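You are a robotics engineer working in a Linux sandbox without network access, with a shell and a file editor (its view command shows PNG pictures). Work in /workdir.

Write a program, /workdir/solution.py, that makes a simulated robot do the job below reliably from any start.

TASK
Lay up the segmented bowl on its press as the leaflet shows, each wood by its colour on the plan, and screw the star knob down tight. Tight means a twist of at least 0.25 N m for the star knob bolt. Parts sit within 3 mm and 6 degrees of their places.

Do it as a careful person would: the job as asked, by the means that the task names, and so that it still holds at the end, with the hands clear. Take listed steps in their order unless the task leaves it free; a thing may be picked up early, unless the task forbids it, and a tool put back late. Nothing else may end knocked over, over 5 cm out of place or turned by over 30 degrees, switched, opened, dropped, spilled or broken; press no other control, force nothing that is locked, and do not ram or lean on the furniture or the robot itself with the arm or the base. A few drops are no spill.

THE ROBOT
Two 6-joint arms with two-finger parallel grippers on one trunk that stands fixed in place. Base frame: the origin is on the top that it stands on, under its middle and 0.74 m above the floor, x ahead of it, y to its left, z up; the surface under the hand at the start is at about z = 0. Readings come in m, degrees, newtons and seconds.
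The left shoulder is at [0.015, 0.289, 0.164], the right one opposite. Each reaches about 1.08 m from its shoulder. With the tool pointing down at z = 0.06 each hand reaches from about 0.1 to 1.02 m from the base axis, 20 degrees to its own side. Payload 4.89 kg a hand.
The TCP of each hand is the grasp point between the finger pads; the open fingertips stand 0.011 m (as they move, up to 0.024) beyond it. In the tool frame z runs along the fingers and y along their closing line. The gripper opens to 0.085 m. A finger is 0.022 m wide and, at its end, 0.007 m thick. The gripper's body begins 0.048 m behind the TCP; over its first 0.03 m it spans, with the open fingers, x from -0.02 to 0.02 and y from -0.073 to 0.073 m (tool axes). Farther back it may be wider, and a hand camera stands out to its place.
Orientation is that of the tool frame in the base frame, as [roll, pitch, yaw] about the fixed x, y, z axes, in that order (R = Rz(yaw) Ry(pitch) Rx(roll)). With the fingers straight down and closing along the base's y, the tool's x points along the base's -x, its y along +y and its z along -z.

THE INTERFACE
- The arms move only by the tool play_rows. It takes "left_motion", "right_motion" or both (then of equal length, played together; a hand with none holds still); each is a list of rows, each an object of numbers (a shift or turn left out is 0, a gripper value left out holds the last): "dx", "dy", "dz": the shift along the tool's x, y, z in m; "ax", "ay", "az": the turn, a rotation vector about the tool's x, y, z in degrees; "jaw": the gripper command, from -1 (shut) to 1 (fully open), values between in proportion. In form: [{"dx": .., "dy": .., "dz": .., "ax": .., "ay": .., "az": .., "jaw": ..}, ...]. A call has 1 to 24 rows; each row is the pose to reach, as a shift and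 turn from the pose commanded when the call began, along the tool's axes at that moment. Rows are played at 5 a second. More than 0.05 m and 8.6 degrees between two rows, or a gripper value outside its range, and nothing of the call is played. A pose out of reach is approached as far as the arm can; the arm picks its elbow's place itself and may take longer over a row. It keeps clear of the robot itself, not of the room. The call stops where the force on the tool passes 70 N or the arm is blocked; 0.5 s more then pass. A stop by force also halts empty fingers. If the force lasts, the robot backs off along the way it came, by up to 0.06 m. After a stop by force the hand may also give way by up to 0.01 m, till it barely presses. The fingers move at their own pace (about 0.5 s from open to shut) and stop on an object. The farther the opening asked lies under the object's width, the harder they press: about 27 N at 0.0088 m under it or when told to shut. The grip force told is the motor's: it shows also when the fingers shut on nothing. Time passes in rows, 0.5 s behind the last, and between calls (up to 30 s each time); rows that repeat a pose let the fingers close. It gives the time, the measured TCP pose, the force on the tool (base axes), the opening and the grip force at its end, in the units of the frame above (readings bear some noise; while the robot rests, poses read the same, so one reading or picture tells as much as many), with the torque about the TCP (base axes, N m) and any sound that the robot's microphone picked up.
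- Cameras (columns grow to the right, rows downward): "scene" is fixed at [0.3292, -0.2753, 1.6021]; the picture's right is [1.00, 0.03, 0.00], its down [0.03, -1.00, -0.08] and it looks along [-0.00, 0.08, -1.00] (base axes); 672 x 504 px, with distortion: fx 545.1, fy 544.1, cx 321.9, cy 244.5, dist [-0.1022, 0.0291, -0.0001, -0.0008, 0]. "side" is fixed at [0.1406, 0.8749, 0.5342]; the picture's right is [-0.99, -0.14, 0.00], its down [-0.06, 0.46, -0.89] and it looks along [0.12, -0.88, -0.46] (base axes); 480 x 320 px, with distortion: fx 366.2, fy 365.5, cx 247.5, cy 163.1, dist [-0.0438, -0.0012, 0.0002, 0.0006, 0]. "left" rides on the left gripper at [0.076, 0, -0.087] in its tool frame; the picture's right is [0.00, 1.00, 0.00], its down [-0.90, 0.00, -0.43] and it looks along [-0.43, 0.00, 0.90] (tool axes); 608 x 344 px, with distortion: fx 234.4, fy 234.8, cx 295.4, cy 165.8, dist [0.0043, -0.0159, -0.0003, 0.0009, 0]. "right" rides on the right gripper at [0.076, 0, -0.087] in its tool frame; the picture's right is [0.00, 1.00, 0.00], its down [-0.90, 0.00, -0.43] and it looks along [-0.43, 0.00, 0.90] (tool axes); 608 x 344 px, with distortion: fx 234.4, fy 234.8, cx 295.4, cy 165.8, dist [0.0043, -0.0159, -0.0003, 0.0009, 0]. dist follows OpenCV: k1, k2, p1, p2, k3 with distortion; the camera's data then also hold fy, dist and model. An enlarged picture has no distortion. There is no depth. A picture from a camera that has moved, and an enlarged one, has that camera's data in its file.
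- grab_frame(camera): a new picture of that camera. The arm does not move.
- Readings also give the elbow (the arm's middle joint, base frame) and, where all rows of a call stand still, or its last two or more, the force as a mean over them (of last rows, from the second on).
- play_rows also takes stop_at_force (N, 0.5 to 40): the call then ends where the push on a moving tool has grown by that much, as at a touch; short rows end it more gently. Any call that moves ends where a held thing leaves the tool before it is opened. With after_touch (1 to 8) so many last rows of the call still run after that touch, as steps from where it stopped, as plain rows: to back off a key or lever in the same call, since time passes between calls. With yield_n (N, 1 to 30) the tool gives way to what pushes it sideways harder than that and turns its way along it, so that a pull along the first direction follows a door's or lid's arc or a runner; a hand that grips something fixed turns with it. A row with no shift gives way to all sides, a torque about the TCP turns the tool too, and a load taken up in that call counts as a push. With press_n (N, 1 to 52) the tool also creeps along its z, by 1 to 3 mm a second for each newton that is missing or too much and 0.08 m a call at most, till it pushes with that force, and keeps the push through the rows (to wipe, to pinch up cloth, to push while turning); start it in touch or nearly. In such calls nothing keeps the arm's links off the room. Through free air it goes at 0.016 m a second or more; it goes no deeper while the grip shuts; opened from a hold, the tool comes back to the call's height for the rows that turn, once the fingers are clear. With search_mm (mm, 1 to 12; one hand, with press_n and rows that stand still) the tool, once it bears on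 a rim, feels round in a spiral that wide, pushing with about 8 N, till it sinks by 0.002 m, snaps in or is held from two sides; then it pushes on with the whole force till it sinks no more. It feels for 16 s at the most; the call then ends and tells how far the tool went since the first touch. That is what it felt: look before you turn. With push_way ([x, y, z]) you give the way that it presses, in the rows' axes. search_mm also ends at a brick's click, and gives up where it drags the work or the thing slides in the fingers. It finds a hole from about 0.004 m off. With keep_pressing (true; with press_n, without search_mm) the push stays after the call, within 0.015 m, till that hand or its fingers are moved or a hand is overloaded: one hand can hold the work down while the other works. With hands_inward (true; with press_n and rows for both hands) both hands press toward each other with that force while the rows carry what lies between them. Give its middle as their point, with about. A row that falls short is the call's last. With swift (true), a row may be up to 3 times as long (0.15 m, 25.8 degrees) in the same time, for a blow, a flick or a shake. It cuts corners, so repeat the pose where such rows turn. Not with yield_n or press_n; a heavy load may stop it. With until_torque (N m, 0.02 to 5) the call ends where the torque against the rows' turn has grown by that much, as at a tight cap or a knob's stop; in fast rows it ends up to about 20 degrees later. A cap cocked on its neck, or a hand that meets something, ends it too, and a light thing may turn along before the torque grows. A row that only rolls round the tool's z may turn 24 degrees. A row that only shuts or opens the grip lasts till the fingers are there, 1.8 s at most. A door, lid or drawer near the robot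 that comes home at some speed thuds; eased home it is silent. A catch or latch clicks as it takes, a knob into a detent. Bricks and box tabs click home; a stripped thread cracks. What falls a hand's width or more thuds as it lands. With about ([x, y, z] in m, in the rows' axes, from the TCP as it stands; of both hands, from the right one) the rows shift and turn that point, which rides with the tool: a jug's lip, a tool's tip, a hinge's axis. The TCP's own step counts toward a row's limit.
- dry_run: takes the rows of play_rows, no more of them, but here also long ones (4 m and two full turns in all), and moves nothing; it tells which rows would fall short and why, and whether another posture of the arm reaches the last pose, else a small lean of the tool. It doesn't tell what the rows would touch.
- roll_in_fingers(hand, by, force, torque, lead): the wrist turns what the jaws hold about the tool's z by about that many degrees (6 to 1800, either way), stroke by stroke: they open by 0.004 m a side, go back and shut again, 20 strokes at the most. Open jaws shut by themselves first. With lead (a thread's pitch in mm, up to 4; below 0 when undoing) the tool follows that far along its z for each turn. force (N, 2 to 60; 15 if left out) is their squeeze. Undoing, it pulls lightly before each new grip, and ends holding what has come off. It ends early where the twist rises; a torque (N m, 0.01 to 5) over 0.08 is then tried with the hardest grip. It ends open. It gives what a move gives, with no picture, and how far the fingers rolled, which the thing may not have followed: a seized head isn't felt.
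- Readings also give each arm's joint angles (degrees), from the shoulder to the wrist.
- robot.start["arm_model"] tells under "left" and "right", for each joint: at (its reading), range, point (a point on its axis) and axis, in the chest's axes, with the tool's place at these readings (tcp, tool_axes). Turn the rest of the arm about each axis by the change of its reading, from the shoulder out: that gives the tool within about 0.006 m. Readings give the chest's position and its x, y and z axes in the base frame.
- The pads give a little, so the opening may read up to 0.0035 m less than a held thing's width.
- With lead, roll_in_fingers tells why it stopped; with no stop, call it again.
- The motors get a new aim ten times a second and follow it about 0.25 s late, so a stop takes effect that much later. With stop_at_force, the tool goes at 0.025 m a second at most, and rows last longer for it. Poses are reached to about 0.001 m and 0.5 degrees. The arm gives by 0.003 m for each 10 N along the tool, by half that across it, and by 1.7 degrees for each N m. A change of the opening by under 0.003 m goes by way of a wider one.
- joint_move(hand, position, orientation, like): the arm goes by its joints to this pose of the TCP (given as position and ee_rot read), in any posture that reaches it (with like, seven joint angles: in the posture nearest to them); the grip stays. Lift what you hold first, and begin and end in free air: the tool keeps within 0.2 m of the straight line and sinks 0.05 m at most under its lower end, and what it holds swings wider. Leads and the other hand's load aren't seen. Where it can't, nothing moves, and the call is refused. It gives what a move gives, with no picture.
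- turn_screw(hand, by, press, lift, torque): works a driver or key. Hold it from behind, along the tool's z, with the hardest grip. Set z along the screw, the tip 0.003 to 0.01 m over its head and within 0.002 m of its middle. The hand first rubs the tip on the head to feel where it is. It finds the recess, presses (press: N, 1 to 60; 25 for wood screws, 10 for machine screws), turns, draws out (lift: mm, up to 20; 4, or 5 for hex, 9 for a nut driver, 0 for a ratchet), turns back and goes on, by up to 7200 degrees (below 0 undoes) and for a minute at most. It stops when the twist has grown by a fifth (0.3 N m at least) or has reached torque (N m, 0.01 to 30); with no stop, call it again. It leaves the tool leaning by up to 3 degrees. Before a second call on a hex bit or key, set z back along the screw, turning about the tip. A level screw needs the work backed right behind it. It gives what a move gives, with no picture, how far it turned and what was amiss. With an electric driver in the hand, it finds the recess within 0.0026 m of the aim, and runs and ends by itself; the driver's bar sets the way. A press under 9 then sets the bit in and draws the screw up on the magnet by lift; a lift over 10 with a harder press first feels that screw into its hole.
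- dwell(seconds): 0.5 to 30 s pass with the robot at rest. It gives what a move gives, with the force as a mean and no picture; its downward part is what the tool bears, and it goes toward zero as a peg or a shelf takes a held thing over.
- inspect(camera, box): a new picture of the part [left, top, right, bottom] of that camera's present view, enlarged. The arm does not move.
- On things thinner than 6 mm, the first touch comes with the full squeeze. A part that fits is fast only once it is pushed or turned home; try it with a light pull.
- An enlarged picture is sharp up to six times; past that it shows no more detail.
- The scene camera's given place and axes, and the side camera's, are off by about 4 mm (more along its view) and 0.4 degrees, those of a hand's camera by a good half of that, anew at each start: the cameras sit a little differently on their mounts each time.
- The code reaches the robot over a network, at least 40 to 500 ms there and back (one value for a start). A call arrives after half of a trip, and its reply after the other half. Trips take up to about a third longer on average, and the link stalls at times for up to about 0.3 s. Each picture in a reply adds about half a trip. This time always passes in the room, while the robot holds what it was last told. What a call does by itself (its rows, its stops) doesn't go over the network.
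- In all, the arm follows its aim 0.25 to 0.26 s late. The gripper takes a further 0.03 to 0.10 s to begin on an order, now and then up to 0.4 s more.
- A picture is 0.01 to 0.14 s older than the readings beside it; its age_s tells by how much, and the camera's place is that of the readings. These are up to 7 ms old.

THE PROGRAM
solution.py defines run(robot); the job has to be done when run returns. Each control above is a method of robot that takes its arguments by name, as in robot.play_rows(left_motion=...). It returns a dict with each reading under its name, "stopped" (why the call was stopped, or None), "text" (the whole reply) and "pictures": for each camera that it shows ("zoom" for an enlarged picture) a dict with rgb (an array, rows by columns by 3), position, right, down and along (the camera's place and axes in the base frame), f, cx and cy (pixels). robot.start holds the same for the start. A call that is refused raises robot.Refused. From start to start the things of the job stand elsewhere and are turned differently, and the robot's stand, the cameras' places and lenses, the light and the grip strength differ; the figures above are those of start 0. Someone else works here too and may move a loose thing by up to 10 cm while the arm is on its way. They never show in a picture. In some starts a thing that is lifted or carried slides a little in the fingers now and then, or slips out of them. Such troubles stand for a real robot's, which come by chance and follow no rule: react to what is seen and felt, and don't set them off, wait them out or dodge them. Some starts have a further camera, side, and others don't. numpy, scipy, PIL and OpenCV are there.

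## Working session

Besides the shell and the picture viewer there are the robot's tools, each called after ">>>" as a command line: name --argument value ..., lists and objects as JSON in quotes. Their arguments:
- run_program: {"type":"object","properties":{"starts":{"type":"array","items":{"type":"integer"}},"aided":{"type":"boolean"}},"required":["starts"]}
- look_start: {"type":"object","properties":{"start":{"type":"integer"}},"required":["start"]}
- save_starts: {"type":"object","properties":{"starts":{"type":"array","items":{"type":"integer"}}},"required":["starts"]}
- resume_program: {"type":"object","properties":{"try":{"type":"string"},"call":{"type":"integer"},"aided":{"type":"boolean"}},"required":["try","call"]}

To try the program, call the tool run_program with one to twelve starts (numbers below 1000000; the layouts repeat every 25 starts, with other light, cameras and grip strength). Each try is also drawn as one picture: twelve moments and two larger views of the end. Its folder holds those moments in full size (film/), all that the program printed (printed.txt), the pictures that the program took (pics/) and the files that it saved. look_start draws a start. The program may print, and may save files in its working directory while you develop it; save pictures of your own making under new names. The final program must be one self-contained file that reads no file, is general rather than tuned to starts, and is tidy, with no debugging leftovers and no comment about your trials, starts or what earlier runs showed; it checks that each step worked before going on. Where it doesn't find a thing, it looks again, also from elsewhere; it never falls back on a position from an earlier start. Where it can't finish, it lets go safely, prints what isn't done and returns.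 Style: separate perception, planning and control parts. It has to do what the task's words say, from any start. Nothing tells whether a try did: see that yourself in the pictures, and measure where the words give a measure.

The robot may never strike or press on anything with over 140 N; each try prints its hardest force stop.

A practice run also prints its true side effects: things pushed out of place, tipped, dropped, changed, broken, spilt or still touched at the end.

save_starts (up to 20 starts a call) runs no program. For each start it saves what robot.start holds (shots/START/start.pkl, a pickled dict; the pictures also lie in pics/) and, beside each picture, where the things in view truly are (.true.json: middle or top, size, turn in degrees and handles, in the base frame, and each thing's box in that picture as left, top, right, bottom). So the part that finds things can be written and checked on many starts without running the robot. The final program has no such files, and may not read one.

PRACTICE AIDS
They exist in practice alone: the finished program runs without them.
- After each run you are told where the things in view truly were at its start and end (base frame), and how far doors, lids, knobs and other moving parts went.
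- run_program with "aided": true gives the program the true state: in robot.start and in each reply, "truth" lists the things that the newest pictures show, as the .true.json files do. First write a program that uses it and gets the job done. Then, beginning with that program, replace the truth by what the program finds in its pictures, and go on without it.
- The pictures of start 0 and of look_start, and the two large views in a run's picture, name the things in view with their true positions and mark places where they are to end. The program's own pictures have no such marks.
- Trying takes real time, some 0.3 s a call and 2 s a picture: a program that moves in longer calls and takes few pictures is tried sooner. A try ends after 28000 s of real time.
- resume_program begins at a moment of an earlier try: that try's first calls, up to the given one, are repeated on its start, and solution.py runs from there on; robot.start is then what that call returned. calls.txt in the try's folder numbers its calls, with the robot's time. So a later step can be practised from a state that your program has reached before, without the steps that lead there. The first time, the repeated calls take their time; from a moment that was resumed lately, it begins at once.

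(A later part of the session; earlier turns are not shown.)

>>> run_program --starts '[140,123,127,126,130,129,124,121,111,103,148,165]'

```text
start 140: the program ran to its end; ended at 1502 s after 796 calls; force stops 0; side effects: none; picture: runs/030_start140/film.png
truly, at the start (base frame, m): short cream segment middle [0.209, -0.074, 0.016], turned 114.0 degrees; short brown segment middle [0.268, 0.203, 0.016], turned -84.0 degrees; short cream segment middle [0.162, 0.3, 0.016], turned 44.0 degrees; short brown segment middle [0.327, 0.157, 0.016], turned -77.0 degrees; short cream segment middle [0.067, 0.093, 0.016], turned -160.0 degrees; short brown segment middle [0.379, 0.045, 0.016], turned -112.0 degrees; short cream segment middle [0.28, 0.06, 0.016], turned -69.0 degrees; short brown segment middle [0.312, 0.37, 0.016], turned -70.0 degrees; long red segment middle [0.525, -0.059, 0.016], turned -62.0 degrees; long cream segment middle [0.512, 0.16, 0.011], turned -75.0 degrees; long red segment middle [0.43, 0.274, 0.016], turned 78.0 degrees; long cream segment middle [0.37, 0.245, 0.011], turned -102.0 degrees; long red segment middle [0.579, 0.09, 0.016], turned 103.0 degrees; long cream segment middle [0.441, 0.136, 0.011], turned -91.0 degrees; long red segment middle [0.471, 0.041, 0.016], turned -76.0 degrees; long cream segment middle [0.448, 0.385, 0.011], turned -105.0 degrees
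truly, at the end (base frame, m): short cream segment middle [0.322, -0.15, 0.048], turned 89.0 degrees; short brown segment middle [0.421, -0.109, 0.047], turned -45.0 degrees; short cream segment middle [0.38, -0.092, 0.047], turned 1.0 degrees; short brown segment middle [0.339, -0.109, 0.048], turned 44.0 degrees; short cream segment middle [0.38, -0.208, 0.047], turned 179.0 degrees; short brown segment middle [0.421, -0.191, 0.047], turned -134.0 degrees; short cream segment middle [0.438, -0.15, 0.047], turned -90.0 degrees; short brown segment middle [0.339, -0.191, 0.048], turned 135.0 degrees; long red segment middle [0.353, -0.215, 0.069], turned 158.0 degrees; long cream segment middle [0.444, -0.123, 0.065], turned -68.0 degrees; long red segment middle [0.407, -0.085, 0.069], turned -23.0 degrees; long cream segment middle [0.353, -0.085, 0.065], turned 22.0 degrees; long red segment middle [0.315, -0.123, 0.069], turned 68.0 degrees; long cream segment middle [0.407, -0.215, 0.065], turned -158.0 degrees; long red segment middle [0.445, -0.177, 0.069], turned -112.0 degrees; long cream segment middle [0.315, -0.176, 0.065], turned 113.0 degrees

start 123: the program ran to its end; ended at 1285 s after 724 calls; force stops 0; side effects: none; picture: runs/030_start123/film.png
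truly, at the start (base frame, m): short cream segment middle [0.116, 0.0, 0.016], turned 92.0 degrees; short brown segment middle [0.257, 0.096, 0.016], turned -86.0 degrees; short cream segment middle [0.124, 0.225, 0.016], turned 65.0 degrees; short brown segment middle [0.348, 0.135, 0.016], turned -7.0 degrees; short cream segment middle [0.177, 0.127, 0.016], turned 62.0 degrees; short brown segment middle [0.326, 0.04, 0.016], turned -103.0 degrees; short cream segment middle [0.196, -0.015, 0.016], turned 75.0 degrees; short brown segment middle [0.413, 0.383, 0.016], turned 65.0 degrees; long red segment middle [0.416, 0.043, 0.016], turned -87.0 degrees; long cream segment middle [0.499, 0.186, 0.011], turned 173.0 degrees; long red segment middle [0.428, 0.247, 0.016], turned -90.0 degrees; long cream segment middle [0.323, 0.26, 0.011], turned -18.0 degrees; long red segment middle [0.542, -0.024, 0.016], turned -95.0 degrees; long cream segment middle [0.43, 0.131, 0.011], turned -87.0 degrees; long red segment middle [0.496, 0.091, 0.016], turned -114.0 degrees; long cream segment middle [0.531, 0.292, 0.011], turned -72.0 degrees
truly, at the end (base frame, m): short cream segment middle [0.38, -0.208, 0.047], turned -180.0 degrees; short brown segment middle [0.421, -0.191, 0.047], turned -136.0 degrees; short cream segment middle [0.438, -0.15, 0.047], turned -90.0 degrees; short brown segment middle [0.421, -0.109, 0.048], turned -45.0 degrees; short cream segment middle [0.38, -0.092, 0.048], turned 1.0 degrees; short brown segment middle [0.339, -0.109, 0.048], turned 47.0 degrees; short cream segment middle [0.322, -0.15, 0.048], turned 91.0 degrees; short brown segment middle [0.339, -0.191, 0.047], turned 136.0 degrees; long red segment middle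 [0.445, -0.177, 0.069], turned -112.0 degrees; long cream segment middle [0.316, -0.178, 0.065], turned 112.0 degrees; long red segment middle [0.315, -0.123, 0.069], turned 67.0 degrees; long cream segment middle [0.352, -0.086, 0.065], turned 23.0 degrees; long red segment middle [0.407, -0.085, 0.069], turned -22.0 degrees; long cream segment middle [0.445, -0.122, 0.065], turned -67.0 degrees; long red segment middle [0.353, -0.215, 0.069], turned 158.0 degrees; long cream segment middle [0.407, -0.214, 0.065], turned -158.0 degrees

start 127: the program ran to its end; ended at 1318 s after 698 calls; force stops 0; side effects: none; picture: runs/030_start127/film.png
truly, at the start (base frame, m): short cream segment middle [0.087, 0.162, 0.016], turned 22.0 degrees; short brown segment middle [0.252, 0.201, 0.016], turned 55.0 degrees; short cream segment middle [0.117, 0.292, 0.016], turned -84.0 degrees; short brown segment middle [0.362, 0.24, 0.016], turned -92.0 degrees; short cream segment middle [0.16, 0.197, 0.016], turned -95.0 degrees; short brown segment middle [0.315, 0.17, 0.016], turned -88.0 degrees; short cream segment middle [0.231, 0.071, 0.016], turned -129.0 degrees; short brown segment middle [0.188, 0.387, 0.016], turned 56.0 degrees; long red segment middle [0.42, 0.149, 0.016], turned -93.0 degrees; long cream segment middle [0.531, 0.211, 0.011], turned 151.0 degrees; long red segment middle [0.432, 0.338, 0.016], turned -110.0 degrees; long cream segment middle [0.373, 0.336, 0.011], turned -93.0 degrees; long red segment middle [0.575, 0.128, 0.016], turned -84.0 degrees; long cream segment middle [0.44, 0.24, 0.011], turned -85.0 degrees; long red segment middle [0.52, 0.115, 0.016], turned -82.0 degrees; long cream segment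 middle [0.556, 0.331, 0.011], turned -141.0 degrees
truly, at the end (base frame, m): short cream segment middle [0.38, 0.008, 0.047], turned 1.0 degrees; short brown segment middle [0.339, -0.009, 0.047], turned 46.0 degrees; short cream segment middle [0.322, -0.05, 0.047], turned 90.0 degrees; short brown segment middle [0.421, -0.009, 0.047], turned -45.0 degrees; short cream segment middle [0.438, -0.05, 0.048], turned -90.0 degrees; short brown segment middle [0.421, -0.091, 0.048], turned -136.0 degrees; short cream segment middle [0.38, -0.108, 0.048], turned 179.0 degrees; short brown segment middle [0.339, -0.091, 0.047], turned 135.0 degrees; long red segment middle [0.445, -0.077, 0.069], turned -112.0 degrees; long cream segment middle [0.315, -0.077, 0.065], turned 113.0 degrees; long red segment middle [0.315, -0.023, 0.069], turned 67.0 degrees; long cream segment middle [0.406, -0.115, 0.065], turned -158.0 degrees; long red segment middle [0.353, -0.115, 0.069], turned 158.0 degrees; long cream segment middle [0.445, -0.023, 0.065], turned -67.0 degrees; long red segment middle [0.407, 0.015, 0.069], turned -23.0 degrees; long cream segment middle [0.353, 0.015, 0.065], turned -158.0 degrees

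start 126: the program ran to its end; ended at 1415 s after 702 calls; force stops 0; side effects: none; picture: runs/030_start126/film.png
truly, at the start (base frame, m): short cream segment middle [0.151, 0.143, 0.016], turned 15.0 degrees; short brown segment middle [0.298, 0.236, 0.016], turned -114.0 degrees; short cream segment middle [0.204, 0.392, 0.016], turned 110.0 degrees; short brown segment middle [0.366, 0.254, 0.016], turned -77.0 degrees; short cream segment middle [0.217, 0.217, 0.016], turned -117.0 degrees; short brown segment middle [0.367, 0.145, 0.016], turned -89.0 degrees; short cream segment middle [0.311, 0.141, 0.016], turned 64.0 degrees; short brown segment middle [0.277, 0.355, 0.016], turned 147.0 degrees; long red segment middle [0.426, 0.151, 0.016], turned -116.0 degrees; long cream segment middle [0.531, 0.257, 0.011], turned -92.0 degrees; long red segment middle [0.384, 0.343, 0.016], turned -115.0 degrees; long cream segment middle [0.373, 0.442, 0.011], turned 6.0 degrees; long red segment middle [0.559, 0.077, 0.016], turned -77.0 degrees; long cream segment middle [0.444, 0.245, 0.011], turned -88.0 degrees; long red segment middle [0.494, 0.149, 0.016], turned -92.0 degrees; long cream segment middle [0.487, 0.428, 0.011], turned -24.0 degrees
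truly, at the end (base frame, m): short cream segment middle [0.38, 0.008, 0.047], turned 1.0 degrees; short brown segment middle [0.421, -0.091, 0.048], turned -135.0 degrees; short cream segment middle [0.38, -0.108, 0.048], turned 180.0 degrees; short brown segment middle [0.421, -0.008, 0.047], turned -45.0 degrees; short cream segment middle [0.438, -0.05, 0.047], turned -89.0 degrees; short brown segment middle [0.339, -0.009, 0.047], turned 44.0 degrees; short cream segment middle [0.322, -0.05, 0.047], turned 89.0 degrees; short brown segment middle [0.339, -0.091, 0.048], turned 136.0 degrees; long red segment middle [0.353, -0.115, 0.069], turned 157.0 degrees; long cream segment middle [0.407, -0.116, 0.065], turned -157.0 degrees; long red segment middle [0.315, -0.023, 0.069], turned 67.0 degrees; long cream segment middle [0.315, -0.077, 0.065], turned 113.0 degrees; long red segment middle [0.407, 0.015, 0.069], turned -22.0 degrees; long cream segment middle [0.444, -0.023, 0.065], turned -68.0 degrees; long red segment middle [0.445, -0.077, 0.069], turned -112.0 degrees; long cream segment middle [0.353, 0.014, 0.065], turned 23.0 degrees

start 130: the program ran to its end; ended at 1023 s after 654 calls; force stops 0; side effects: none; picture: runs/030_start130/film.png
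truly, at the start (base frame, m): short cream segment middle [0.1, 0.03, 0.016], turned 57.0 degrees; short brown segment middle [0.313, 0.259, 0.016], turned -76.0 degrees; short brown segment middle [0.376, 0.248, 0.016], turned -91.0 degrees; short cream segment middle [0.261, 0.184, 0.016], turned 177.0 degrees; short brown segment middle [0.363, 0.16, 0.016], turned -107.0 degrees; short cream segment middle [0.262, 0.122, 0.016], turned 147.0 degrees; short brown segment middle [0.238, 0.399, 0.016], turned -123.0 degrees; long red segment middle [0.436, 0.13, 0.016], turned -99.0 degrees; long cream segment middle [0.54, 0.268, 0.011], turned 123.0 degrees; long red segment middle [0.42, 0.444, 0.016], turned 70.0 degrees; long cream segment middle [0.348, 0.368, 0.011], turned -109.0 degrees; long red segment middle [0.556, 0.151, 0.016], turned 95.0 degrees; long cream segment middle [0.441, 0.242, 0.011], turned -115.0 degrees; long red segment middle [0.577, 0.054, 0.016], turned -90.0 degrees; long cream segment middle [0.443, 0.35, 0.011], turned 92.0 degrees; brown rim ring middle [0.537, -0.308, 0.006], turned 104.0 degrees
truly, at the end (base frame, m): short cream segment middle [0.438, -0.05, 0.047], turned -90.0 degrees; short brown segment middle [0.421, -0.009, 0.047], turned -45.0 degrees; short brown segment middle [0.339, -0.009, 0.048], turned 45.0 degrees; short cream segment middle [0.38, -0.108, 0.048], turned 180.0 degrees; short brown segment middle [0.421, -0.091, 0.047], turned -135.0 degrees; short cream segment middle [0.322, -0.05, 0.048], turned 90.0 degrees; short brown segment middle [0.339, -0.091, 0.048], turned 134.0 degrees; long red segment middle [0.444, -0.077, 0.069], turned -112.0 degrees; long cream segment middle [0.315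, -0.076, 0.065], turned 113.0 degrees; long red segment middle [0.353, -0.115, 0.069], turned 157.0 degrees; long cream segment middle [0.445, -0.023, 0.065], turned -67.0 degrees; long red segment middle [0.315, -0.023, 0.069], turned 67.0 degrees; long cream segment middle [0.407, -0.115, 0.065], turned -157.0 degrees; long red segment middle [0.407, 0.015, 0.069], turned -22.0 degrees; long cream segment middle [0.353, 0.014, 0.065], turned 22.0 degrees; brown rim ring middle [0.379, -0.05, 0.082], turned 90.0 degrees

start 129: the program ran to its end; ended at 1161 s after 674 calls; force stops 0; side effects: none; picture: runs/030_start129/film.png
truly, at the start (base frame, m): short cream segment middle [0.122, 0.042, 0.016], turned 74.0 degrees; short brown segment middle [0.313, 0.25, 0.016], turned -93.0 degrees; short brown segment middle [0.248, 0.225, 0.016], turned -86.0 degrees; short cream segment middle [0.165, 0.216, 0.016], turned -145.0 degrees; short brown segment middle [0.311, 0.131, 0.016], turned -133.0 degrees; short cream segment middle [0.234, 0.081, 0.016], turned -67.0 degrees; short brown segment middle [0.28, 0.363, 0.016], turned -121.0 degrees; long red segment middle [0.401, 0.147, 0.016], turned -81.0 degrees; long cream segment middle [0.533, 0.249, 0.011], turned -55.0 degrees; long red segment middle [0.434, 0.335, 0.016], turned -98.0 degrees; long cream segment middle [0.359, 0.355, 0.011], turned -100.0 degrees; long red segment middle [0.511, 0.065, 0.016], turned -157.0 degrees; long cream segment middle [0.457, 0.246, 0.011], turned -92.0 degrees; long red segment middle [0.494, 0.154, 0.016], turned -103.0 degrees; long cream segment middle [0.531, 0.379, 0.011], turned -114.0 degrees; brown rim ring middle [0.636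, -0.294, 0.006], turned -94.0 degrees
truly, at the end (base frame, m): short cream segment middle [0.38, 0.008, 0.047], turned 2.0 degrees; short brown segment middle [0.339, -0.091, 0.047], turned 136.0 degrees; short brown segment middle [0.421, -0.009, 0.048], turned -45.0 degrees; short cream segment middle [0.38, -0.108, 0.048], turned 179.0 degrees; short brown segment middle [0.421, -0.091, 0.048], turned -136.0 degrees; short cream segment middle [0.438, -0.05, 0.048], turned -89.0 degrees; short brown segment middle [0.339, -0.009, 0.047], turned 46.0 degrees; long red segment middle [0.445, -0.076, 0.069], turned -111.0 degrees; long cream segment middle [0.444, -0.023, 0.065], turned -68.0 degrees; long red segment middle [0.315, -0.023, 0.069], turned 67.0 degrees; long cream segment middle [0.352, 0.014, 0.065], turned 22.0 degrees; long red segment middle [0.353, -0.115, 0.069], turned 157.0 degrees; long cream segment middle [0.406, -0.115, 0.065], turned -158.0 degrees; long red segment middle [0.406, 0.015, 0.069], turned -23.0 degrees; long cream segment middle [0.316, -0.077, 0.065], turned 112.0 degrees; brown rim ring middle [0.38, -0.05, 0.082], turned -90.0 degrees

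start 124: the program ran to its end; ended at 1304 s after 665 calls; force stops 0; side effects: none; picture: runs/030_start124/film.png
truly, at the start (base frame, m): short cream segment middle [0.205, 0.132, 0.016], turned 176.0 degrees; short brown segment middle [0.31, 0.098, 0.016], turned -94.0 degrees; short cream segment middle [0.263, 0.356, 0.016], turned -168.0 degrees; short brown segment middle [0.379, 0.123, 0.016], turned -109.0 degrees; short cream segment middle [0.101, 0.208, 0.016], turned 85.0 degrees; short brown segment middle [0.367, 0.034, 0.016], turned -94.0 degrees; short cream segment middle [0.227, -0.008, 0.016], turned -155.0 degrees; short brown segment middle [0.258, 0.29, 0.016], turned -167.0 degrees; long red segment middle [0.433, 0.028, 0.016], turned -75.0 degrees; long cream segment middle [0.489, 0.134, 0.011], turned -85.0 degrees; long red segment middle [0.499, 0.229, 0.016], turned -147.0 degrees; long cream segment middle [0.385, 0.244, 0.011], turned -59.0 degrees; long red segment middle [0.545, 0.08, 0.016], turned -94.0 degrees; long cream segment middle [0.437, 0.128, 0.011], turned -92.0 degrees; long red segment middle [0.489, 0.045, 0.016], turned -91.0 degrees; long cream segment middle [0.407, 0.341, 0.011], turned 116.0 degrees
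truly, at the end (base frame, m): short cream segment middle [0.322, -0.15, 0.047], turned 89.0 degrees; short brown segment middle [0.421, -0.109, 0.048], turned -45.0 degrees; short cream segment middle [0.438, -0.15, 0.047], turned -90.0 degrees; short brown segment middle [0.339, -0.109, 0.048], turned 44.0 degrees; short cream segment middle [0.38, -0.092, 0.048], turned -1.0 degrees; short brown segment middle [0.421, -0.191, 0.047], turned -136.0 degrees; short cream segment middle [0.38, -0.208, 0.047], turned 180.0 degrees; short brown segment middle [0.339, -0.191, 0.047], turned 135.0 degrees; long red segment middle [0.407, -0.085, 0.069], turned -23.0 degrees; long cream segment middle [0.315, -0.176, 0.065], turned 112.0 degrees; long red segment middle [0.353, -0.215, 0.069], turned 158.0 degrees; long cream segment middle [0.445, -0.123, 0.065], turned -68.0 degrees; long red segment middle [0.316, -0.123, 0.069], turned 67.0 degrees; long cream segment middle [0.406, -0.215, 0.065], turned -157.0 degrees; long red segment middle [0.445, -0.177, 0.069], turned -113.0 degrees; long cream segment middle [0.354, -0.085, 0.065], turned 22.0 degrees

start 121: the program ran to its end; ended at 1264 s after 722 calls; force stops 0; side effects: none; picture: runs/030_start121/film.png
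truly, at the start (base frame, m): short cream segment middle [0.168, -0.087, 0.016], turned -59.0 degrees; short brown segment middle [0.213, 0.088, 0.016], turned -91.0 degrees; short cream segment middle [0.151, 0.143, 0.016], turned -107.0 degrees; short brown segment middle [0.373, 0.21, 0.016], turned -99.0 degrees; short cream segment middle [0.225, 0.234, 0.016], turned -84.0 degrees; short brown segment middle [0.342, 0.129, 0.016], turned 43.0 degrees; short cream segment middle [0.276, 0.089, 0.016], turned -84.0 degrees; short brown segment middle [0.229, 0.324, 0.016], turned -67.0 degrees; long red segment middle [0.521, 0.074, 0.016], turned 4.0 degrees; long cream segment middle [0.495, 0.147, 0.011], turned -96.0 degrees; long red segment middle [0.434, 0.328, 0.016], turned -94.0 degrees; long cream segment middle [0.369, 0.322, 0.011], turned -64.0 degrees; long red segment middle [0.559, -0.004, 0.016], turned 73.0 degrees; long cream segment middle [0.438, 0.19, 0.011], turned -75.0 degrees; long red segment middle [0.574, 0.152, 0.016], turned -86.0 degrees; long cream segment middle [0.565, 0.309, 0.011], turned 18.0 degrees
truly, at the end (base frame, m): short cream segment middle [0.38, -0.042, 0.047], turned 0.0 degrees; short brown segment middle [0.421, -0.059, 0.047], turned -45.0 degrees; short cream segment middle [0.38, -0.158, 0.048], turned -180.0 degrees; short brown segment middle [0.421, -0.141, 0.048], turned -137.0 degrees; short cream segment middle [0.322, -0.1, 0.047], turned 89.0 degrees; short brown segment middle [0.339, -0.059, 0.047], turned 46.0 degrees; short cream segment middle [0.438, -0.1, 0.047], turned -89.0 degrees; short brown segment middle [0.339, -0.141, 0.048], turned 134.0 degrees; long red segment middle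 [0.353, -0.165, 0.069], turned 157.0 degrees; long cream segment middle [0.444, -0.073, 0.065], turned -68.0 degrees; long red segment middle [0.407, -0.035, 0.069], turned -23.0 degrees; long cream segment middle [0.315, -0.126, 0.065], turned 112.0 degrees; long red segment middle [0.315, -0.073, 0.069], turned 67.0 degrees; long cream segment middle [0.406, -0.164, 0.065], turned -158.0 degrees; long red segment middle [0.445, -0.127, 0.069], turned -112.0 degrees; long cream segment middle [0.354, -0.036, 0.065], turned 22.0 degrees

start 111: the program ran to its end; ended at 1233 s after 666 calls; force stops 0; side effects: none; picture: runs/030_start111/film.png
truly, at the start (base frame, m): short cream segment middle [0.191, 0.11, 0.016], turned -157.0 degrees; short brown segment middle [0.23, 0.27, 0.016], turned -83.0 degrees; short cream segment middle [0.266, 0.53, 0.016], turned -48.0 degrees; short brown segment middle [0.335, 0.36, 0.016], turned -77.0 degrees; short cream segment middle [0.116, 0.238, 0.016], turned 114.0 degrees; short brown segment middle [0.304, 0.237, 0.016], turned -101.0 degrees; short cream segment middle [0.191, 0.188, 0.016], turned -88.0 degrees; short brown segment middle [0.189, 0.403, 0.016], turned -124.0 degrees; long red segment middle [0.426, 0.257, 0.016], turned -94.0 degrees; long cream segment middle [0.489, 0.22, 0.011], turned -88.0 degrees; long red segment middle [0.438, 0.443, 0.016], turned -92.0 degrees; long cream segment middle [0.487, 0.347, 0.011], turned -81.0 degrees; long red segment middle [0.556, 0.079, 0.016], turned -33.0 degrees; long cream segment middle [0.429, 0.352, 0.011], turned -77.0 degrees; long red segment middle [0.553, 0.172, 0.016], turned -89.0 degrees; long cream segment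 middle [0.518, 0.487, 0.011], turned -124.0 degrees
truly, at the end (base frame, m): short cream segment middle [0.38, -0.008, 0.047], turned -180.0 degrees; short brown segment middle [0.339, 0.091, 0.048], turned 44.0 degrees; short cream segment middle [0.38, 0.108, 0.048], turned 1.0 degrees; short brown segment middle [0.421, 0.091, 0.047], turned -45.0 degrees; short brown segment middle [0.421, 0.009, 0.047], turned -135.0 degrees; short cream segment middle [0.438, 0.05, 0.047], turned -89.0 degrees; short brown segment middle [0.339, 0.009, 0.047], turned 134.0 degrees; long red segment middle [0.445, 0.023, 0.069], turned -112.0 degrees; long cream segment middle [0.445, 0.078, 0.065], turned -68.0 degrees; long red segment middle [0.316, 0.077, 0.069], turned 68.0 degrees; long cream segment middle [0.353, 0.114, 0.065], turned 22.0 degrees; long red segment middle [0.407, 0.115, 0.069], turned -22.0 degrees; long cream segment middle [0.316, 0.023, 0.065], turned 112.0 degrees; long red segment middle [0.353, -0.015, 0.069], turned 158.0 degrees; long cream segment middle [0.408, -0.015, 0.065], turned -158.0 degrees; brown rim ring middle [0.38, 0.05, 0.082], turned 0.0 degrees

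start 103: the program ran to its end; ended at 1288 s after 736 calls; force stops 0; side effects: none; picture: runs/030_start103/film.png
truly, at the start (base frame, m): short cream segment middle [0.188, 0.077, 0.016], turned 67.0 degrees; short brown segment middle [0.22, 0.175, 0.016], turned -32.0 degrees; short cream segment middle [0.007, 0.262, 0.016], turned -4.0 degrees; short brown segment middle [0.266, 0.08, 0.016], turned -75.0 degrees; short cream segment middle [0.111, 0.162, 0.016], turned 97.0 degrees; short brown segment middle [0.329, 0.144, 0.016], turned -100.0 degrees; short cream segment middle [0.14, -0.077, 0.016], turned 96.0 degrees; short brown segment middle [0.216, 0.255, 0.016], turned 179.0 degrees; long red segment middle [0.384, 0.097, 0.016], turned -81.0 degrees; long cream segment middle [0.48, 0.193, 0.011], turned 40.0 degrees; long red segment middle [0.382, 0.298, 0.016], turned -88.0 degrees; long cream segment middle [0.311, 0.328, 0.011], turned 112.0 degrees; long red segment middle [0.507, 0.06, 0.016], turned -135.0 degrees; long cream segment middle [0.397, 0.188, 0.011], turned -98.0 degrees; long red segment middle [0.434, 0.08, 0.016], turned -89.0 degrees; long cream segment middle [0.461, 0.313, 0.011], turned 35.0 degrees
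truly, at the end (base frame, m): short cream segment middle [0.33, -0.042, 0.047], turned 0.0 degrees; short brown segment middle [0.371, -0.059, 0.048], turned -44.0 degrees; short brown segment middle [0.371, -0.141, 0.048], turned -135.0 degrees; short cream segment middle [0.33, -0.158, 0.048], turned 180.0 degrees; short brown segment middle [0.289, -0.059, 0.047], turned 45.0 degrees; short cream segment middle [0.272, -0.1, 0.047], turned 89.0 degrees; short brown segment middle [0.289, -0.141, 0.047], turned 134.0 degrees; long red segment middle [0.357, -0.035, 0.069], turned -23.0 degrees; long cream segment middle [0.304, -0.036, 0.065], turned 23.0 degrees; long red segment middle [0.266, -0.074, 0.069], turned 68.0 degrees; long cream segment middle [0.265, -0.127, 0.065], turned 112.0 degrees; long red segment middle [0.395, -0.127, 0.069], turned -113.0 degrees; long cream segment middle [0.357, -0.165, 0.065], turned -157.0 degrees; long red segment middle [0.304, -0.165, 0.069], turned 159.0 degrees; long cream segment middle [0.395, -0.073, 0.065], turned -67.0 degrees; brown rim ring middle [0.33, -0.1, 0.082], turned -89.0 degrees

start 148: the program ran to its end; ended at 1598 s after 798 calls; force stops 0; side effects: none; picture: runs/030_start148/film.png
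truly, at the start (base frame, m): short cream segment middle [0.116, 0.0, 0.016], turned 92.0 degrees; short brown segment middle [0.257, 0.096, 0.016], turned -86.0 degrees; short cream segment middle [0.124, 0.225, 0.016], turned 65.0 degrees; short brown segment middle [0.348, 0.135, 0.016], turned -7.0 degrees; short cream segment middle [0.177, 0.127, 0.016], turned 62.0 degrees; short brown segment middle [0.326, 0.04, 0.016], turned -103.0 degrees; short cream segment middle [0.196, -0.015, 0.016], turned 75.0 degrees; short brown segment middle [0.413, 0.383, 0.016], turned 65.0 degrees; long red segment middle [0.416, 0.043, 0.016], turned -87.0 degrees; long cream segment middle [0.499, 0.186, 0.011], turned 173.0 degrees; long red segment middle [0.428, 0.247, 0.016], turned -90.0 degrees; long cream segment middle [0.323, 0.26, 0.011], turned -18.0 degrees; long red segment middle [0.542, -0.024, 0.016], turned -95.0 degrees; long cream segment middle [0.43, 0.131, 0.011], turned -87.0 degrees; long red segment middle [0.496, 0.091, 0.016], turned -114.0 degrees; long cream segment middle [0.531, 0.292, 0.011], turned -72.0 degrees
truly, at the end (base frame, m): short cream segment middle [0.38, -0.208, 0.047], turned -180.0 degrees; short brown segment middle [0.339, -0.191, 0.047], turned 135.0 degrees; short cream segment middle [0.38, -0.092, 0.048], turned 2.0 degrees; short brown segment middle [0.421, -0.109, 0.047], turned -45.0 degrees; short cream segment middle [0.438, -0.15, 0.047], turned -89.0 degrees; short brown segment middle [0.421, -0.191, 0.047], turned -134.0 degrees; short cream segment middle [0.322, -0.15, 0.048], turned 90.0 degrees; short brown segment middle [0.339, -0.109, 0.048], turned 46.0 degrees; long red segment middle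 [0.445, -0.177, 0.069], turned -112.0 degrees; long cream segment middle [0.407, -0.215, 0.065], turned -158.0 degrees; long red segment middle [0.315, -0.123, 0.069], turned 67.0 degrees; long cream segment middle [0.353, -0.086, 0.065], turned 22.0 degrees; long red segment middle [0.407, -0.085, 0.069], turned -22.0 degrees; long cream segment middle [0.444, -0.123, 0.065], turned -68.0 degrees; long red segment middle [0.353, -0.215, 0.069], turned 158.0 degrees; long cream segment middle [0.315, -0.176, 0.065], turned 112.0 degrees

start 165: the program crashed; ended at 2611 s after 958 calls; force stops 0; side effects: none; picture: runs/030_start165/film.png
truly, at the start (base frame, m): short cream segment middle [0.209, -0.074, 0.016], turned 114.0 degrees; short brown segment middle [0.268, 0.203, 0.016], turned -84.0 degrees; short cream segment middle [0.162, 0.3, 0.016], turned 44.0 degrees; short brown segment middle [0.327, 0.158, 0.016], turned -77.0 degrees; short cream segment middle [0.067, 0.093, 0.016], turned -160.0 degrees; short brown segment middle [0.379, 0.045, 0.016], turned -112.0 degrees; short cream segment middle [0.28, 0.06, 0.016], turned -69.0 degrees; short brown segment middle [0.312, 0.37, 0.016], turned -70.0 degrees; long red segment middle [0.525, -0.059, 0.016], turned -62.0 degrees; long cream segment middle [0.512, 0.16, 0.011], turned -75.0 degrees; long red segment middle [0.43, 0.275, 0.016], turned 78.0 degrees; long cream segment middle [0.37, 0.245, 0.011], turned -102.0 degrees; long red segment middle [0.579, 0.09, 0.016], turned 103.0 degrees; long cream segment middle [0.441, 0.136, 0.011], turned -91.0 degrees; long red segment middle [0.471, 0.041, 0.016], turned -76.0 degrees; long cream segment middle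 [0.448, 0.385, 0.011], turned -105.0 degrees
truly, at the end (base frame, m): short cream segment middle [0.322, -0.15, 0.047], turned 89.0 degrees; short brown segment middle [0.421, -0.109, 0.047], turned -44.0 degrees; short cream segment middle [0.38, -0.092, 0.047], turned 1.0 degrees; short brown segment middle [0.339, -0.109, 0.047], turned 44.0 degrees; short cream segment middle [0.38, -0.208, 0.047], turned -179.0 degrees; short brown segment middle [0.421, -0.191, 0.047], turned -135.0 degrees; short cream segment middle [0.438, -0.15, 0.047], turned -90.0 degrees; short brown segment middle [0.339, -0.191, 0.047], turned 134.0 degrees; long red segment middle [0.407, -0.085, 0.069], turned -23.0 degrees; long cream segment middle [0.353, -0.085, 0.065], turned 22.0 degrees; long red segment middle [0.353, -0.215, 0.069], turned 158.0 degrees; long cream segment middle [0.406, -0.215, 0.065], turned -157.0 degrees; long red segment middle [0.315, -0.123, 0.069], turned 68.0 degrees; long cream segment middle [0.445, -0.123, 0.065], turned -68.0 degrees; long red segment middle [0.444, -0.177, 0.069], turned -113.0 degrees; long cream segment middle [0.315, -0.176, 0.065], turned 112.0 degrees
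t(overview, leads)
    ~~~~~~~~~^^^^^^^^^^^^^^^^^
  File "solution.py", line 2056, in hunt
    views = list(self.look_at(place, 70 + largest.reach, 3, 2 * largest.reach + hunting_leeway(largest)))
  File "solution.py", line 2037, in look_at
    self.call_up(side)
    ~~~~~~~~~~~~^^^^^^
  File "solution.py", line 1984, in call_up
    self.park()
    ~~~~~~~~~^^
  File "solution.py", line 1978, in park
    self.go(arm, self.planner.parking)
    ~~~~~~~^^^^^^^^^^^^^^^^^^^^^^^^^^^
  File "solution.py", line 1958, in go
    arm.travel(space, joints, opening)
    ~~~~~~~~~~^^^^^^^^^^^^^^^^^^^^^^^^
  File "solution.py", line 1861, in travel
    stopped = self.play(poses, opening)
  File "solution.py", line 1832, in play
    stopped = self.link.call("play_rows", **self._rows(part, opening), **options)["stopped"]
              ~~~~~~~~~~~~~~^^^^^^^^^^^^^^^^^^^^^^^^^^^^^^^^^^^^^^^^^^^^^^^^^^^^^
  File "solution.py", line 2448, in _logged
    if r.get('time_s', 0) > LIMIT: raise SystemError('time limit of the practice run')
                                   ^^^^^^^^^^^^^^^^^^^^^^^^^^^^^^^^^^^^^^^^^^^^^^^^^^^
SystemError: time limit of the practice run

During handling of the above exception, another exception occurred:

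Traceback (most recent call last):
  File "solution.py", line 2537, in run
    try: _run(robot)
         ~~~~^^^^^^^
  File "solution.py", line 2434, in run
    job.finish()
    ~~~~~~~~~~^^
  File "solution.py", line 2408, in finish
    step()
    ~~~~^^
  File "solution.py", line 1978, in park
    self.go(arm, self.planner.parking)
    ~~~~~~~^^^^^^^^^^^^^^^^^^^^^^^^^^^
  File "solution.py", line 1958, in go
    arm.travel(space, joints, opening)
    ~~~~~~~~~~^^^^^^^^^^^^^^^^^^^^^^^^
  File "solution.py", line 1861, in travel
    stopped = self.play(poses, opening)
  File "solution.py", line 1832, in play
    stopped = self.link.call("play_rows", **self._rows(part, opening), **options)["stopped"]
              ~~~~~~~~~~~~~~^^^^^^^^^^^^^^^^^^^^^^^^^^^^^^^^^^^^^^^^^^^^^^^^^^^^^
  File "solution.py", line 2448, in _logged
    if r.get('time_s', 0) > LIMIT: raise SystemError('time limit of the practice run')
                                   ^^^^^^^^^^^^^^^^^^^^^^^^^^^^^^^^^^^^^^^^^^^^^^^^^^^
SystemError: time limit of the practice run
```

```bash
cd /workdir; for d in runs/030_*; do echo "=== $d"; grep -E "^(trouble|shifted|tightened|done|not done|too high|a .* no longer|the lay-up|END|a view)" $d/log.txt | cut -c1-150 | head -24; grep -c '^seated' $d/log.txt; done
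```

```text
=== runs/030_start103
trouble: the short cream segment is not where it was
trouble: the right arm stopped on its way: stopped in row 21 (right hand): the held thing left the tool; the commanded pose is now the measured one
trouble: the left arm stopped on its way: stopped in row 3 (left hand): the held thing left the tool; the commanded pose is now the measured one
trouble: the pressure plate was not lifted
trouble: the star knob bolt was not lifted
tightened: star knob, by 1894 degrees to a twist of 0.50 N m
too high 0.30000000000001137
done: the bowl is laid up and the star knob is tight
END real 1435 cpu 147
19
=== runs/030_start111
trouble: the short brown segment is not where it was
tightened: star knob, by 1907 degrees to a twist of 0.50 N m
too high 0.10000000000002274
done: the bowl is laid up and the star knob is tight
END real 1277 cpu 107
19
=== runs/030_start121
trouble: the long red segment is not where it was
trouble: the left arm stopped on its way: stopped in row 1 (left hand): the held thing left the tool; the commanded pose is now the measured one
trouble: the right arm stopped on its way: stopped in row 21 (right hand): the held thing left the tool; the commanded pose is now the measured one
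tightened: star knob, by 1897 degrees to a twist of 0.52 N m
too high -2.842170943040401e-14
done: the bowl is laid up and the star knob is tight
END real 1367 cpu 118
19
=== runs/030_start123
shifted: bolt holder, out of the arm's way
trouble: the right arm stopped on its way: stopped in row 1 (right hand): the held thing left the tool; the commanded pose is now the measured one
trouble: the star knob bolt is not where it was
tightened: star knob, by 1883 degrees to a twist of 0.51 N m
too high 0.0
done: the bowl is laid up and the star knob is tight
END real 1348 cpu 127
19
=== runs/030_start124
tightened: star knob, by 1899 degrees to a twist of 0.52 N m
too high 0.20000000000001705
done: the bowl is laid up and the star knob is tight
END real 1362 cpu 104
19
=== runs/030_start126
trouble: the star knob bolt is not where it was
trouble: the star knob bolt is not where it was
trouble: the left arm finds no free way
trouble: the left arm finds no free way
trouble: the left arm finds no free way
trouble: the left arm finds no free way
tightened: star knob, by 1901 degrees to a twist of 0.53 N m
too high 0.30000000000001137
done: the bowl is laid up and the star knob is tight
END real 1600 cpu 249
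19
=== runs/030_start127
trouble: the right arm stopped on its way: stopped in row 7 (right hand): the held thing left the tool; the commanded pose is now the measured one
trouble: the right arm stopped on its way: stopped in row 1 (right hand): the held thing left the tool; the commanded pose is now the measured one
tightened: star knob, by 1901 degrees to a twist of 0.52 N m
too high 0.19999999999998863
done: the bowl is laid up and the star knob is tight
END real 1359 cpu 100
19
=== runs/030_start129
trouble: the short brown segment is not where it was
tightened: star knob, by 1893 degrees to a twist of 0.50 N m
too high 0.19999999999998863
done: the bowl is laid up and the star knob is tight
END real 1222 cpu 89
19
=== runs/030_start130
tightened: star knob, by 1898 degrees to a twist of 0.50 N m
too high -0.29999999999998295
done: the bowl is laid up and the star knob is tight
END real 1146 cpu 86
19
=== runs/030_start140
trouble: the bolt holder is not where it was
shifted: bolt holder, out of the arm's way
trouble: the right arm stopped on its way: stopped in row 1 (right hand): the held thing left the tool; the commanded pose is now the measured one
trouble: the right arm stopped on its way: stopped in row 1 (right hand): the held thing left the tool; the commanded pose is now the measured one
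tightened: star knob, by 1917 degrees to a twist of 0.51 N m
too high 0.29999999999998295
done: the bowl is laid up and the star knob is tight
END real 1556 cpu 163
19
=== runs/030_start148
shifted: bolt holder, out of the arm's way
trouble: the short cream segment has slipped out of the fingers
trouble: the short cream segment is not where it was
trouble: the short cream segment is not where it was
trouble: the star knob bolt is not where it was
trouble: the star knob bolt is not where it was
tightened: star knob, by 1888 degrees to a twist of 0.51 N m
too high 0.19999999999998863
done: the bowl is laid up and the star knob is tight
END real 1584 cpu 214
19
=== runs/030_start165
shifted: bolt holder, out of the arm's way
trouble: the short brown segment is not where it was
trouble: the left hand did not get to its place: it fell short
trouble: no washer is in sight
trouble: the fingers did not close on the washer
END real 2299 cpu 607
18
```

View /workdir/runs/030_start165/film.png

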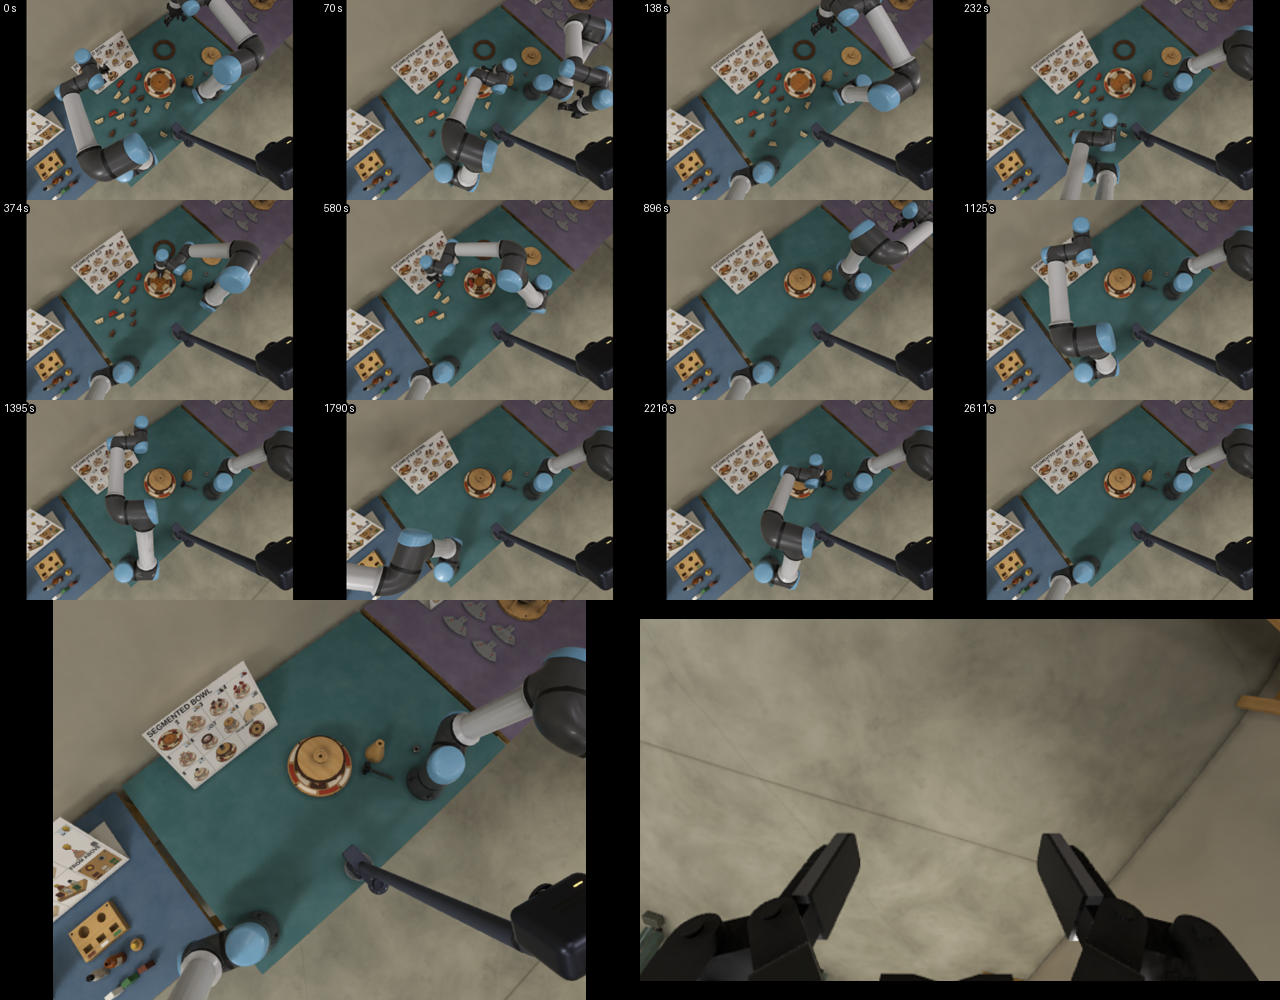

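```bash
cd /workdir; grep -n "seated: pressure plate" runs/030_start165/log.txt; awk '/seated: pressure plate/{f=1} f' runs/030_start165/log.txt | cut -c1-260 | head -90; ls runs/030_start165 | grep -E "state|survey" | tr '\n' ' '
```

```text
220:seated: pressure plate, 0.4 mm and 0.1 degrees from its place
seated: pressure plate, 0.4 mm and 0.1 degrees from its place
-- transfer_next after call 532 t=819.0 real=936 cpu=91
== washer left True [ 192.47 -486.56    0.  ] 6.0 11.6 15 32
   fit99 call540 washer sup 0.97  moved [ 1.    1.73  1.33  0.18 -0.22 -0.  ] at [ 193.65 -484.94    1.33]
   fit100 call544 washer sup 0.94  moved [ 0.18  0.25  0.54 -0.1   0.01  0.  ] at [ 193.85 -484.71    1.88]
trouble: the left hand did not get to its place: it fell short
-- free_hand after call 545 t=861.8 real=968 cpu=97
   survey 559 missing [] low []
   fit101 call569 washer sup 0.39 ANYWHERE REJECTED moved [-33.24  -1.31  26.93  80.24  49.52 -90.89] at [ 280.16 -374.02   40.93]
   hunt washer [ 313.39 -372.71   14.  ] 3 None
   fit102 call577 washer sup 0.10 ANYWHERE REJECTED moved [-42.64  40.45  43.85  16.92  81.93 -18.84] at [ -16.84 -648.52   57.85]
   hunt washer [  25.8  -688.97   14.  ] 3 None
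   fit103 call587 washer sup 0.35 ANYWHERE REJECTED moved [ -14.37   40.98   16.2   119.22    8.59 -126.17] at [ 248.62 -352.49   30.2 ]
   hunt washer [ 262.99 -393.47   14.  ] 2 None
   fit104 call607 washer sup 0.67 ANYWHERE REJECTED moved [  9.47   7.92  20.43 -13.8   60.28  24.42] at [ 249.57 -277.41   34.43]
   hunt washer [ 240.1  -285.33   14.  ] 3 None
   fit105 call629 washer sup 0.37 ANYWHERE REJECTED moved [ 26.83 -27.38  12.96  67.97  48.76 -93.14] at [ 266.53 -373.59   26.96]
   hunt washer [ 239.71 -346.21   14.  ] 3 None
   fit106 call631 washer sup 0.00 ANYWHERE REJECTED moved [  4.84  32.37  27.25 -79.78  45.1   99.04] at [ 247.41 -334.11   41.25]
   hunt washer [ 242.57 -366.48   14.  ] 1 None
   fit107 call652 washer sup 0.78 ANYWHERE REJECTED moved [  0.77 -36.62   8.02 -11.4   58.01  18.43] at [ 244.5  -281.04   22.02]
   hunt washer [ 243.73 -244.42   14.  ] 3 None
   fit108 call675 washer sup 0.21 ANYWHERE REJECTED moved [  9.57  16.29  46.95 -41.17   7.76 153.84] at [ 668.45 -128.98   60.95]
   hunt washer [ 658.88 -145.28   14.  ] 3 None
   fit109 call687 washer sup 0.61 ANYWHERE REJECTED moved [ -3.79 -38.14  45.79  -1.87  49.27  -4.01] at [ 777.48 -291.14   59.79]
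   hunt washer [ 781.26 -253.01   14.  ] 3 None
   fit110 call696 washer sup 0.00 ANYWHERE REJECTED moved [ 34.02  42.83   0.43  39.42  74.49 -45.77] at [ 769.71 -232.02   14.43]
   hunt washer [ 735.69 -274.85   14.  ] 3 None
   fit111 call709 washer sup 0.69 ANYWHERE REJECTED moved [ -23.91  -37.93  -23.26   58.59   -3.87 -159.52] at [ 459.59 -145.18    8.74]
   hunt washer [ 483.5  -107.25   32.  ] 3 None
   fit112 call732 washer sup 0.65 ANYWHERE REJECTED moved [ -37.98   35.29  -10.85   -6.53    8.41 -106.11] at [ 490.66 -179.35    3.15]
   hunt washer [ 528.64 -214.64   14.  ] 3 None
   fit113 call746 washer sup 0.71 ANYWHERE REJECTED moved [ -8.82  30.09  21.5  -18.46  70.29  27.83] at [ 247.49 -278.56   35.5 ]
   hunt washer [ 256.31 -308.65   14.  ] 3 None
-- transfer_next after call 746 t=1728.1 real=1677 cpu=360
trouble: no washer is in sight
-- free_hand after call 746 t=1728.1 real=1677 cpu=360
   survey 760 missing [] low []
-- transfer_next after call 760 t=1768.7 real=1701 cpu=363
== washer left False [ 192.47 -486.56    0.  ] 6.0 8.7 30 32
   fit114 call765 washer sup 0.97  moved [ 1.67  1.61  1.39 -0.07  0.08 -0.  ] at [ 194.3  -485.14    1.39]
   fit115 call768 washer sup 0.97  moved [ 0.12  0.19 -0.12 -0.   -0.13 -0.  ] at [ 194.44 -484.96    1.26]
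trouble: the fingers did not close on the washer
-- free_hand after call 771 t=1807.5 real=1723 cpu=369
   survey 786 missing [] low []
   fit116 call796 washer sup 0.47 ANYWHERE REJECTED moved [-33.96  -1.81  25.14  80.08  50.87 -90.11] at [ 279.43 -373.53   39.14]
   hunt washer [ 313.39 -371.72   14.  ] 3 None
   fit117 call809 washer sup 0.50 ANYWHERE REJECTED moved [ 31.98  20.61   7.52  17.21  83.78 -19.35] at [ 292.99 -370.88   21.52]
   hunt washer [ 261.01 -391.49   14.  ] 3 None
   fit118 call822 washer sup 0.12 ANYWHERE REJECTED moved [-45.68  35.25  53.01 -16.34  63.25  23.94] at [ -19.88 -653.72   67.01]
   hunt washer [  25.8  -688.97   14.  ] 3 None
   fit119 call836 washer sup 0.69 ANYWHERE REJECTED moved [11.36  3.06 14.27 -4.   56.87 12.65] at [ 250.99 -281.21   28.27]
   hunt washer [ 239.63 -284.27   14.  ] 3 None
   fit120 call858 washer sup 0.54 ANYWHERE REJECTED moved [ 32.54 -22.86  33.7   58.85  58.9  -77.03] at [ 272.31 -369.58   47.7 ]
   hunt washer [ 239.76 -346.72   14.  ] 3 None
   fit121 call879 washer sup 0.61 ANYWHERE REJECTED moved [  0.62 -30.27  20.79 -27.02  80.93  31.31] at [ 244.43 -274.03   34.79]
   hunt washer [ 243.81 -243.76   14.  ] 3 None
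   fit122 call899 washer sup 0.26 ANYWHERE REJECTED moved [   0.27   34.98   21.75 -100.79   41.    102.39] at [ 243.41 -338.45   35.75]
   hunt washer [ 243.14 -373.43   14.  ] 3 None
   fit123 call907 washer sup 0.45 ANYWHERE REJECTED moved [-42.23  17.55  38.68 -63.31  51.64  89.25] at [ 270.36 -324.36   52.68]
   hunt washer [ 312.59 -341.91   14.  ] 3 None
   fit124 call928 washer sup 0.25 ANYWHERE REJECTED moved [  10.27   19.33   47.61   53.48   -0.12 -166.85] at [ 669.58 -126.82   61.61]
   hunt washer [ 659.31 -146.15   14.  ] 3 None
   fit125 call939 washer sup 0.54 ANYWHERE REJECTED moved [ -2.68 -25.77  43.01  -0.21  50.47   4.54] at [ 782.82 -280.29   57.01]
   hunt washer [ 785.5  -254.52   14.  ] 3 None
   fit126 call946 washer sup 0.39 ANYWHERE REJECTED moved [-0.84  7.72 44.8   0.13 55.68 -0.43] at [ 787.06 -612.21   58.8 ]
   hunt washer [ 787.9  -619.92   14.  ] 3 None
   fit127 call954 washer sup 0.00 ANYWHERE REJECTED moved [  42.57   30.66   52.26 -102.12   36.79  106.03] at [ 784.05 -245.52   66.26]
   hunt washer [ 741.48 -276.18   14.  ] 3 None
-- free_hand after call 957 t=2605.0 real=2295 cpu=607
Traceback (most recent call last):
  File "solution.py", line 2432, in run
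    job.carry_out()
    ~~~~~~~~~~~~~^^
  File "solution.py", line 2420, in carry_out
    self.take_step(troubles > 0)
    ~~~~~~~~~~~~~~^^^^^^^^^^^^^^
  File "solution.py", line 2397, in take_step
    self.survey()
    ~~~~~~~~~~~^^
  File "solution.py", line 2073, in survey
    self.hunt(overview, leads)
    ~~~~~~~~~^^^^^^^^^^^^^^^^^
  File "solution.py", line 2056, in hunt
    views = list(self.look_at(place, 70 + largest.reach, 3, 2 * largest.reach + hunting_leeway(largest)))
  File "solution.py", line 2037, in look_at
    self.call_up(side)
    ~~~~~~~~~~~~^^^^^^
  File "solution.py", line 1984, in call_up
    self.park()
state0070.pkl state0096.pkl state0120.pkl state0146.pkl state0169.pkl state0194.pkl state0215.pkl state0238.pkl state0260.pkl state0264.pkl state0278.pkl state0305.pkl state0327.pkl state0349.pkl state0371.pkl state0394.pkl state0418.pkl state0441.pkl state0464.pkl state0490.pkl state0510.pkl state0532.pkl state0545.pkl state0746.pkl state0760.pkl state0771.pkl state0957.pkl survey0013.jpg survey0013.pkl survey0040.jpg survey0040.pkl survey0070.jpg survey0070.pkl survey0278.jpg survey0278.pkl survey0559.jpg survey0559.pkl survey0760.jpg survey0760.pkl survey0786.jpg survey0786.pkl 
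```

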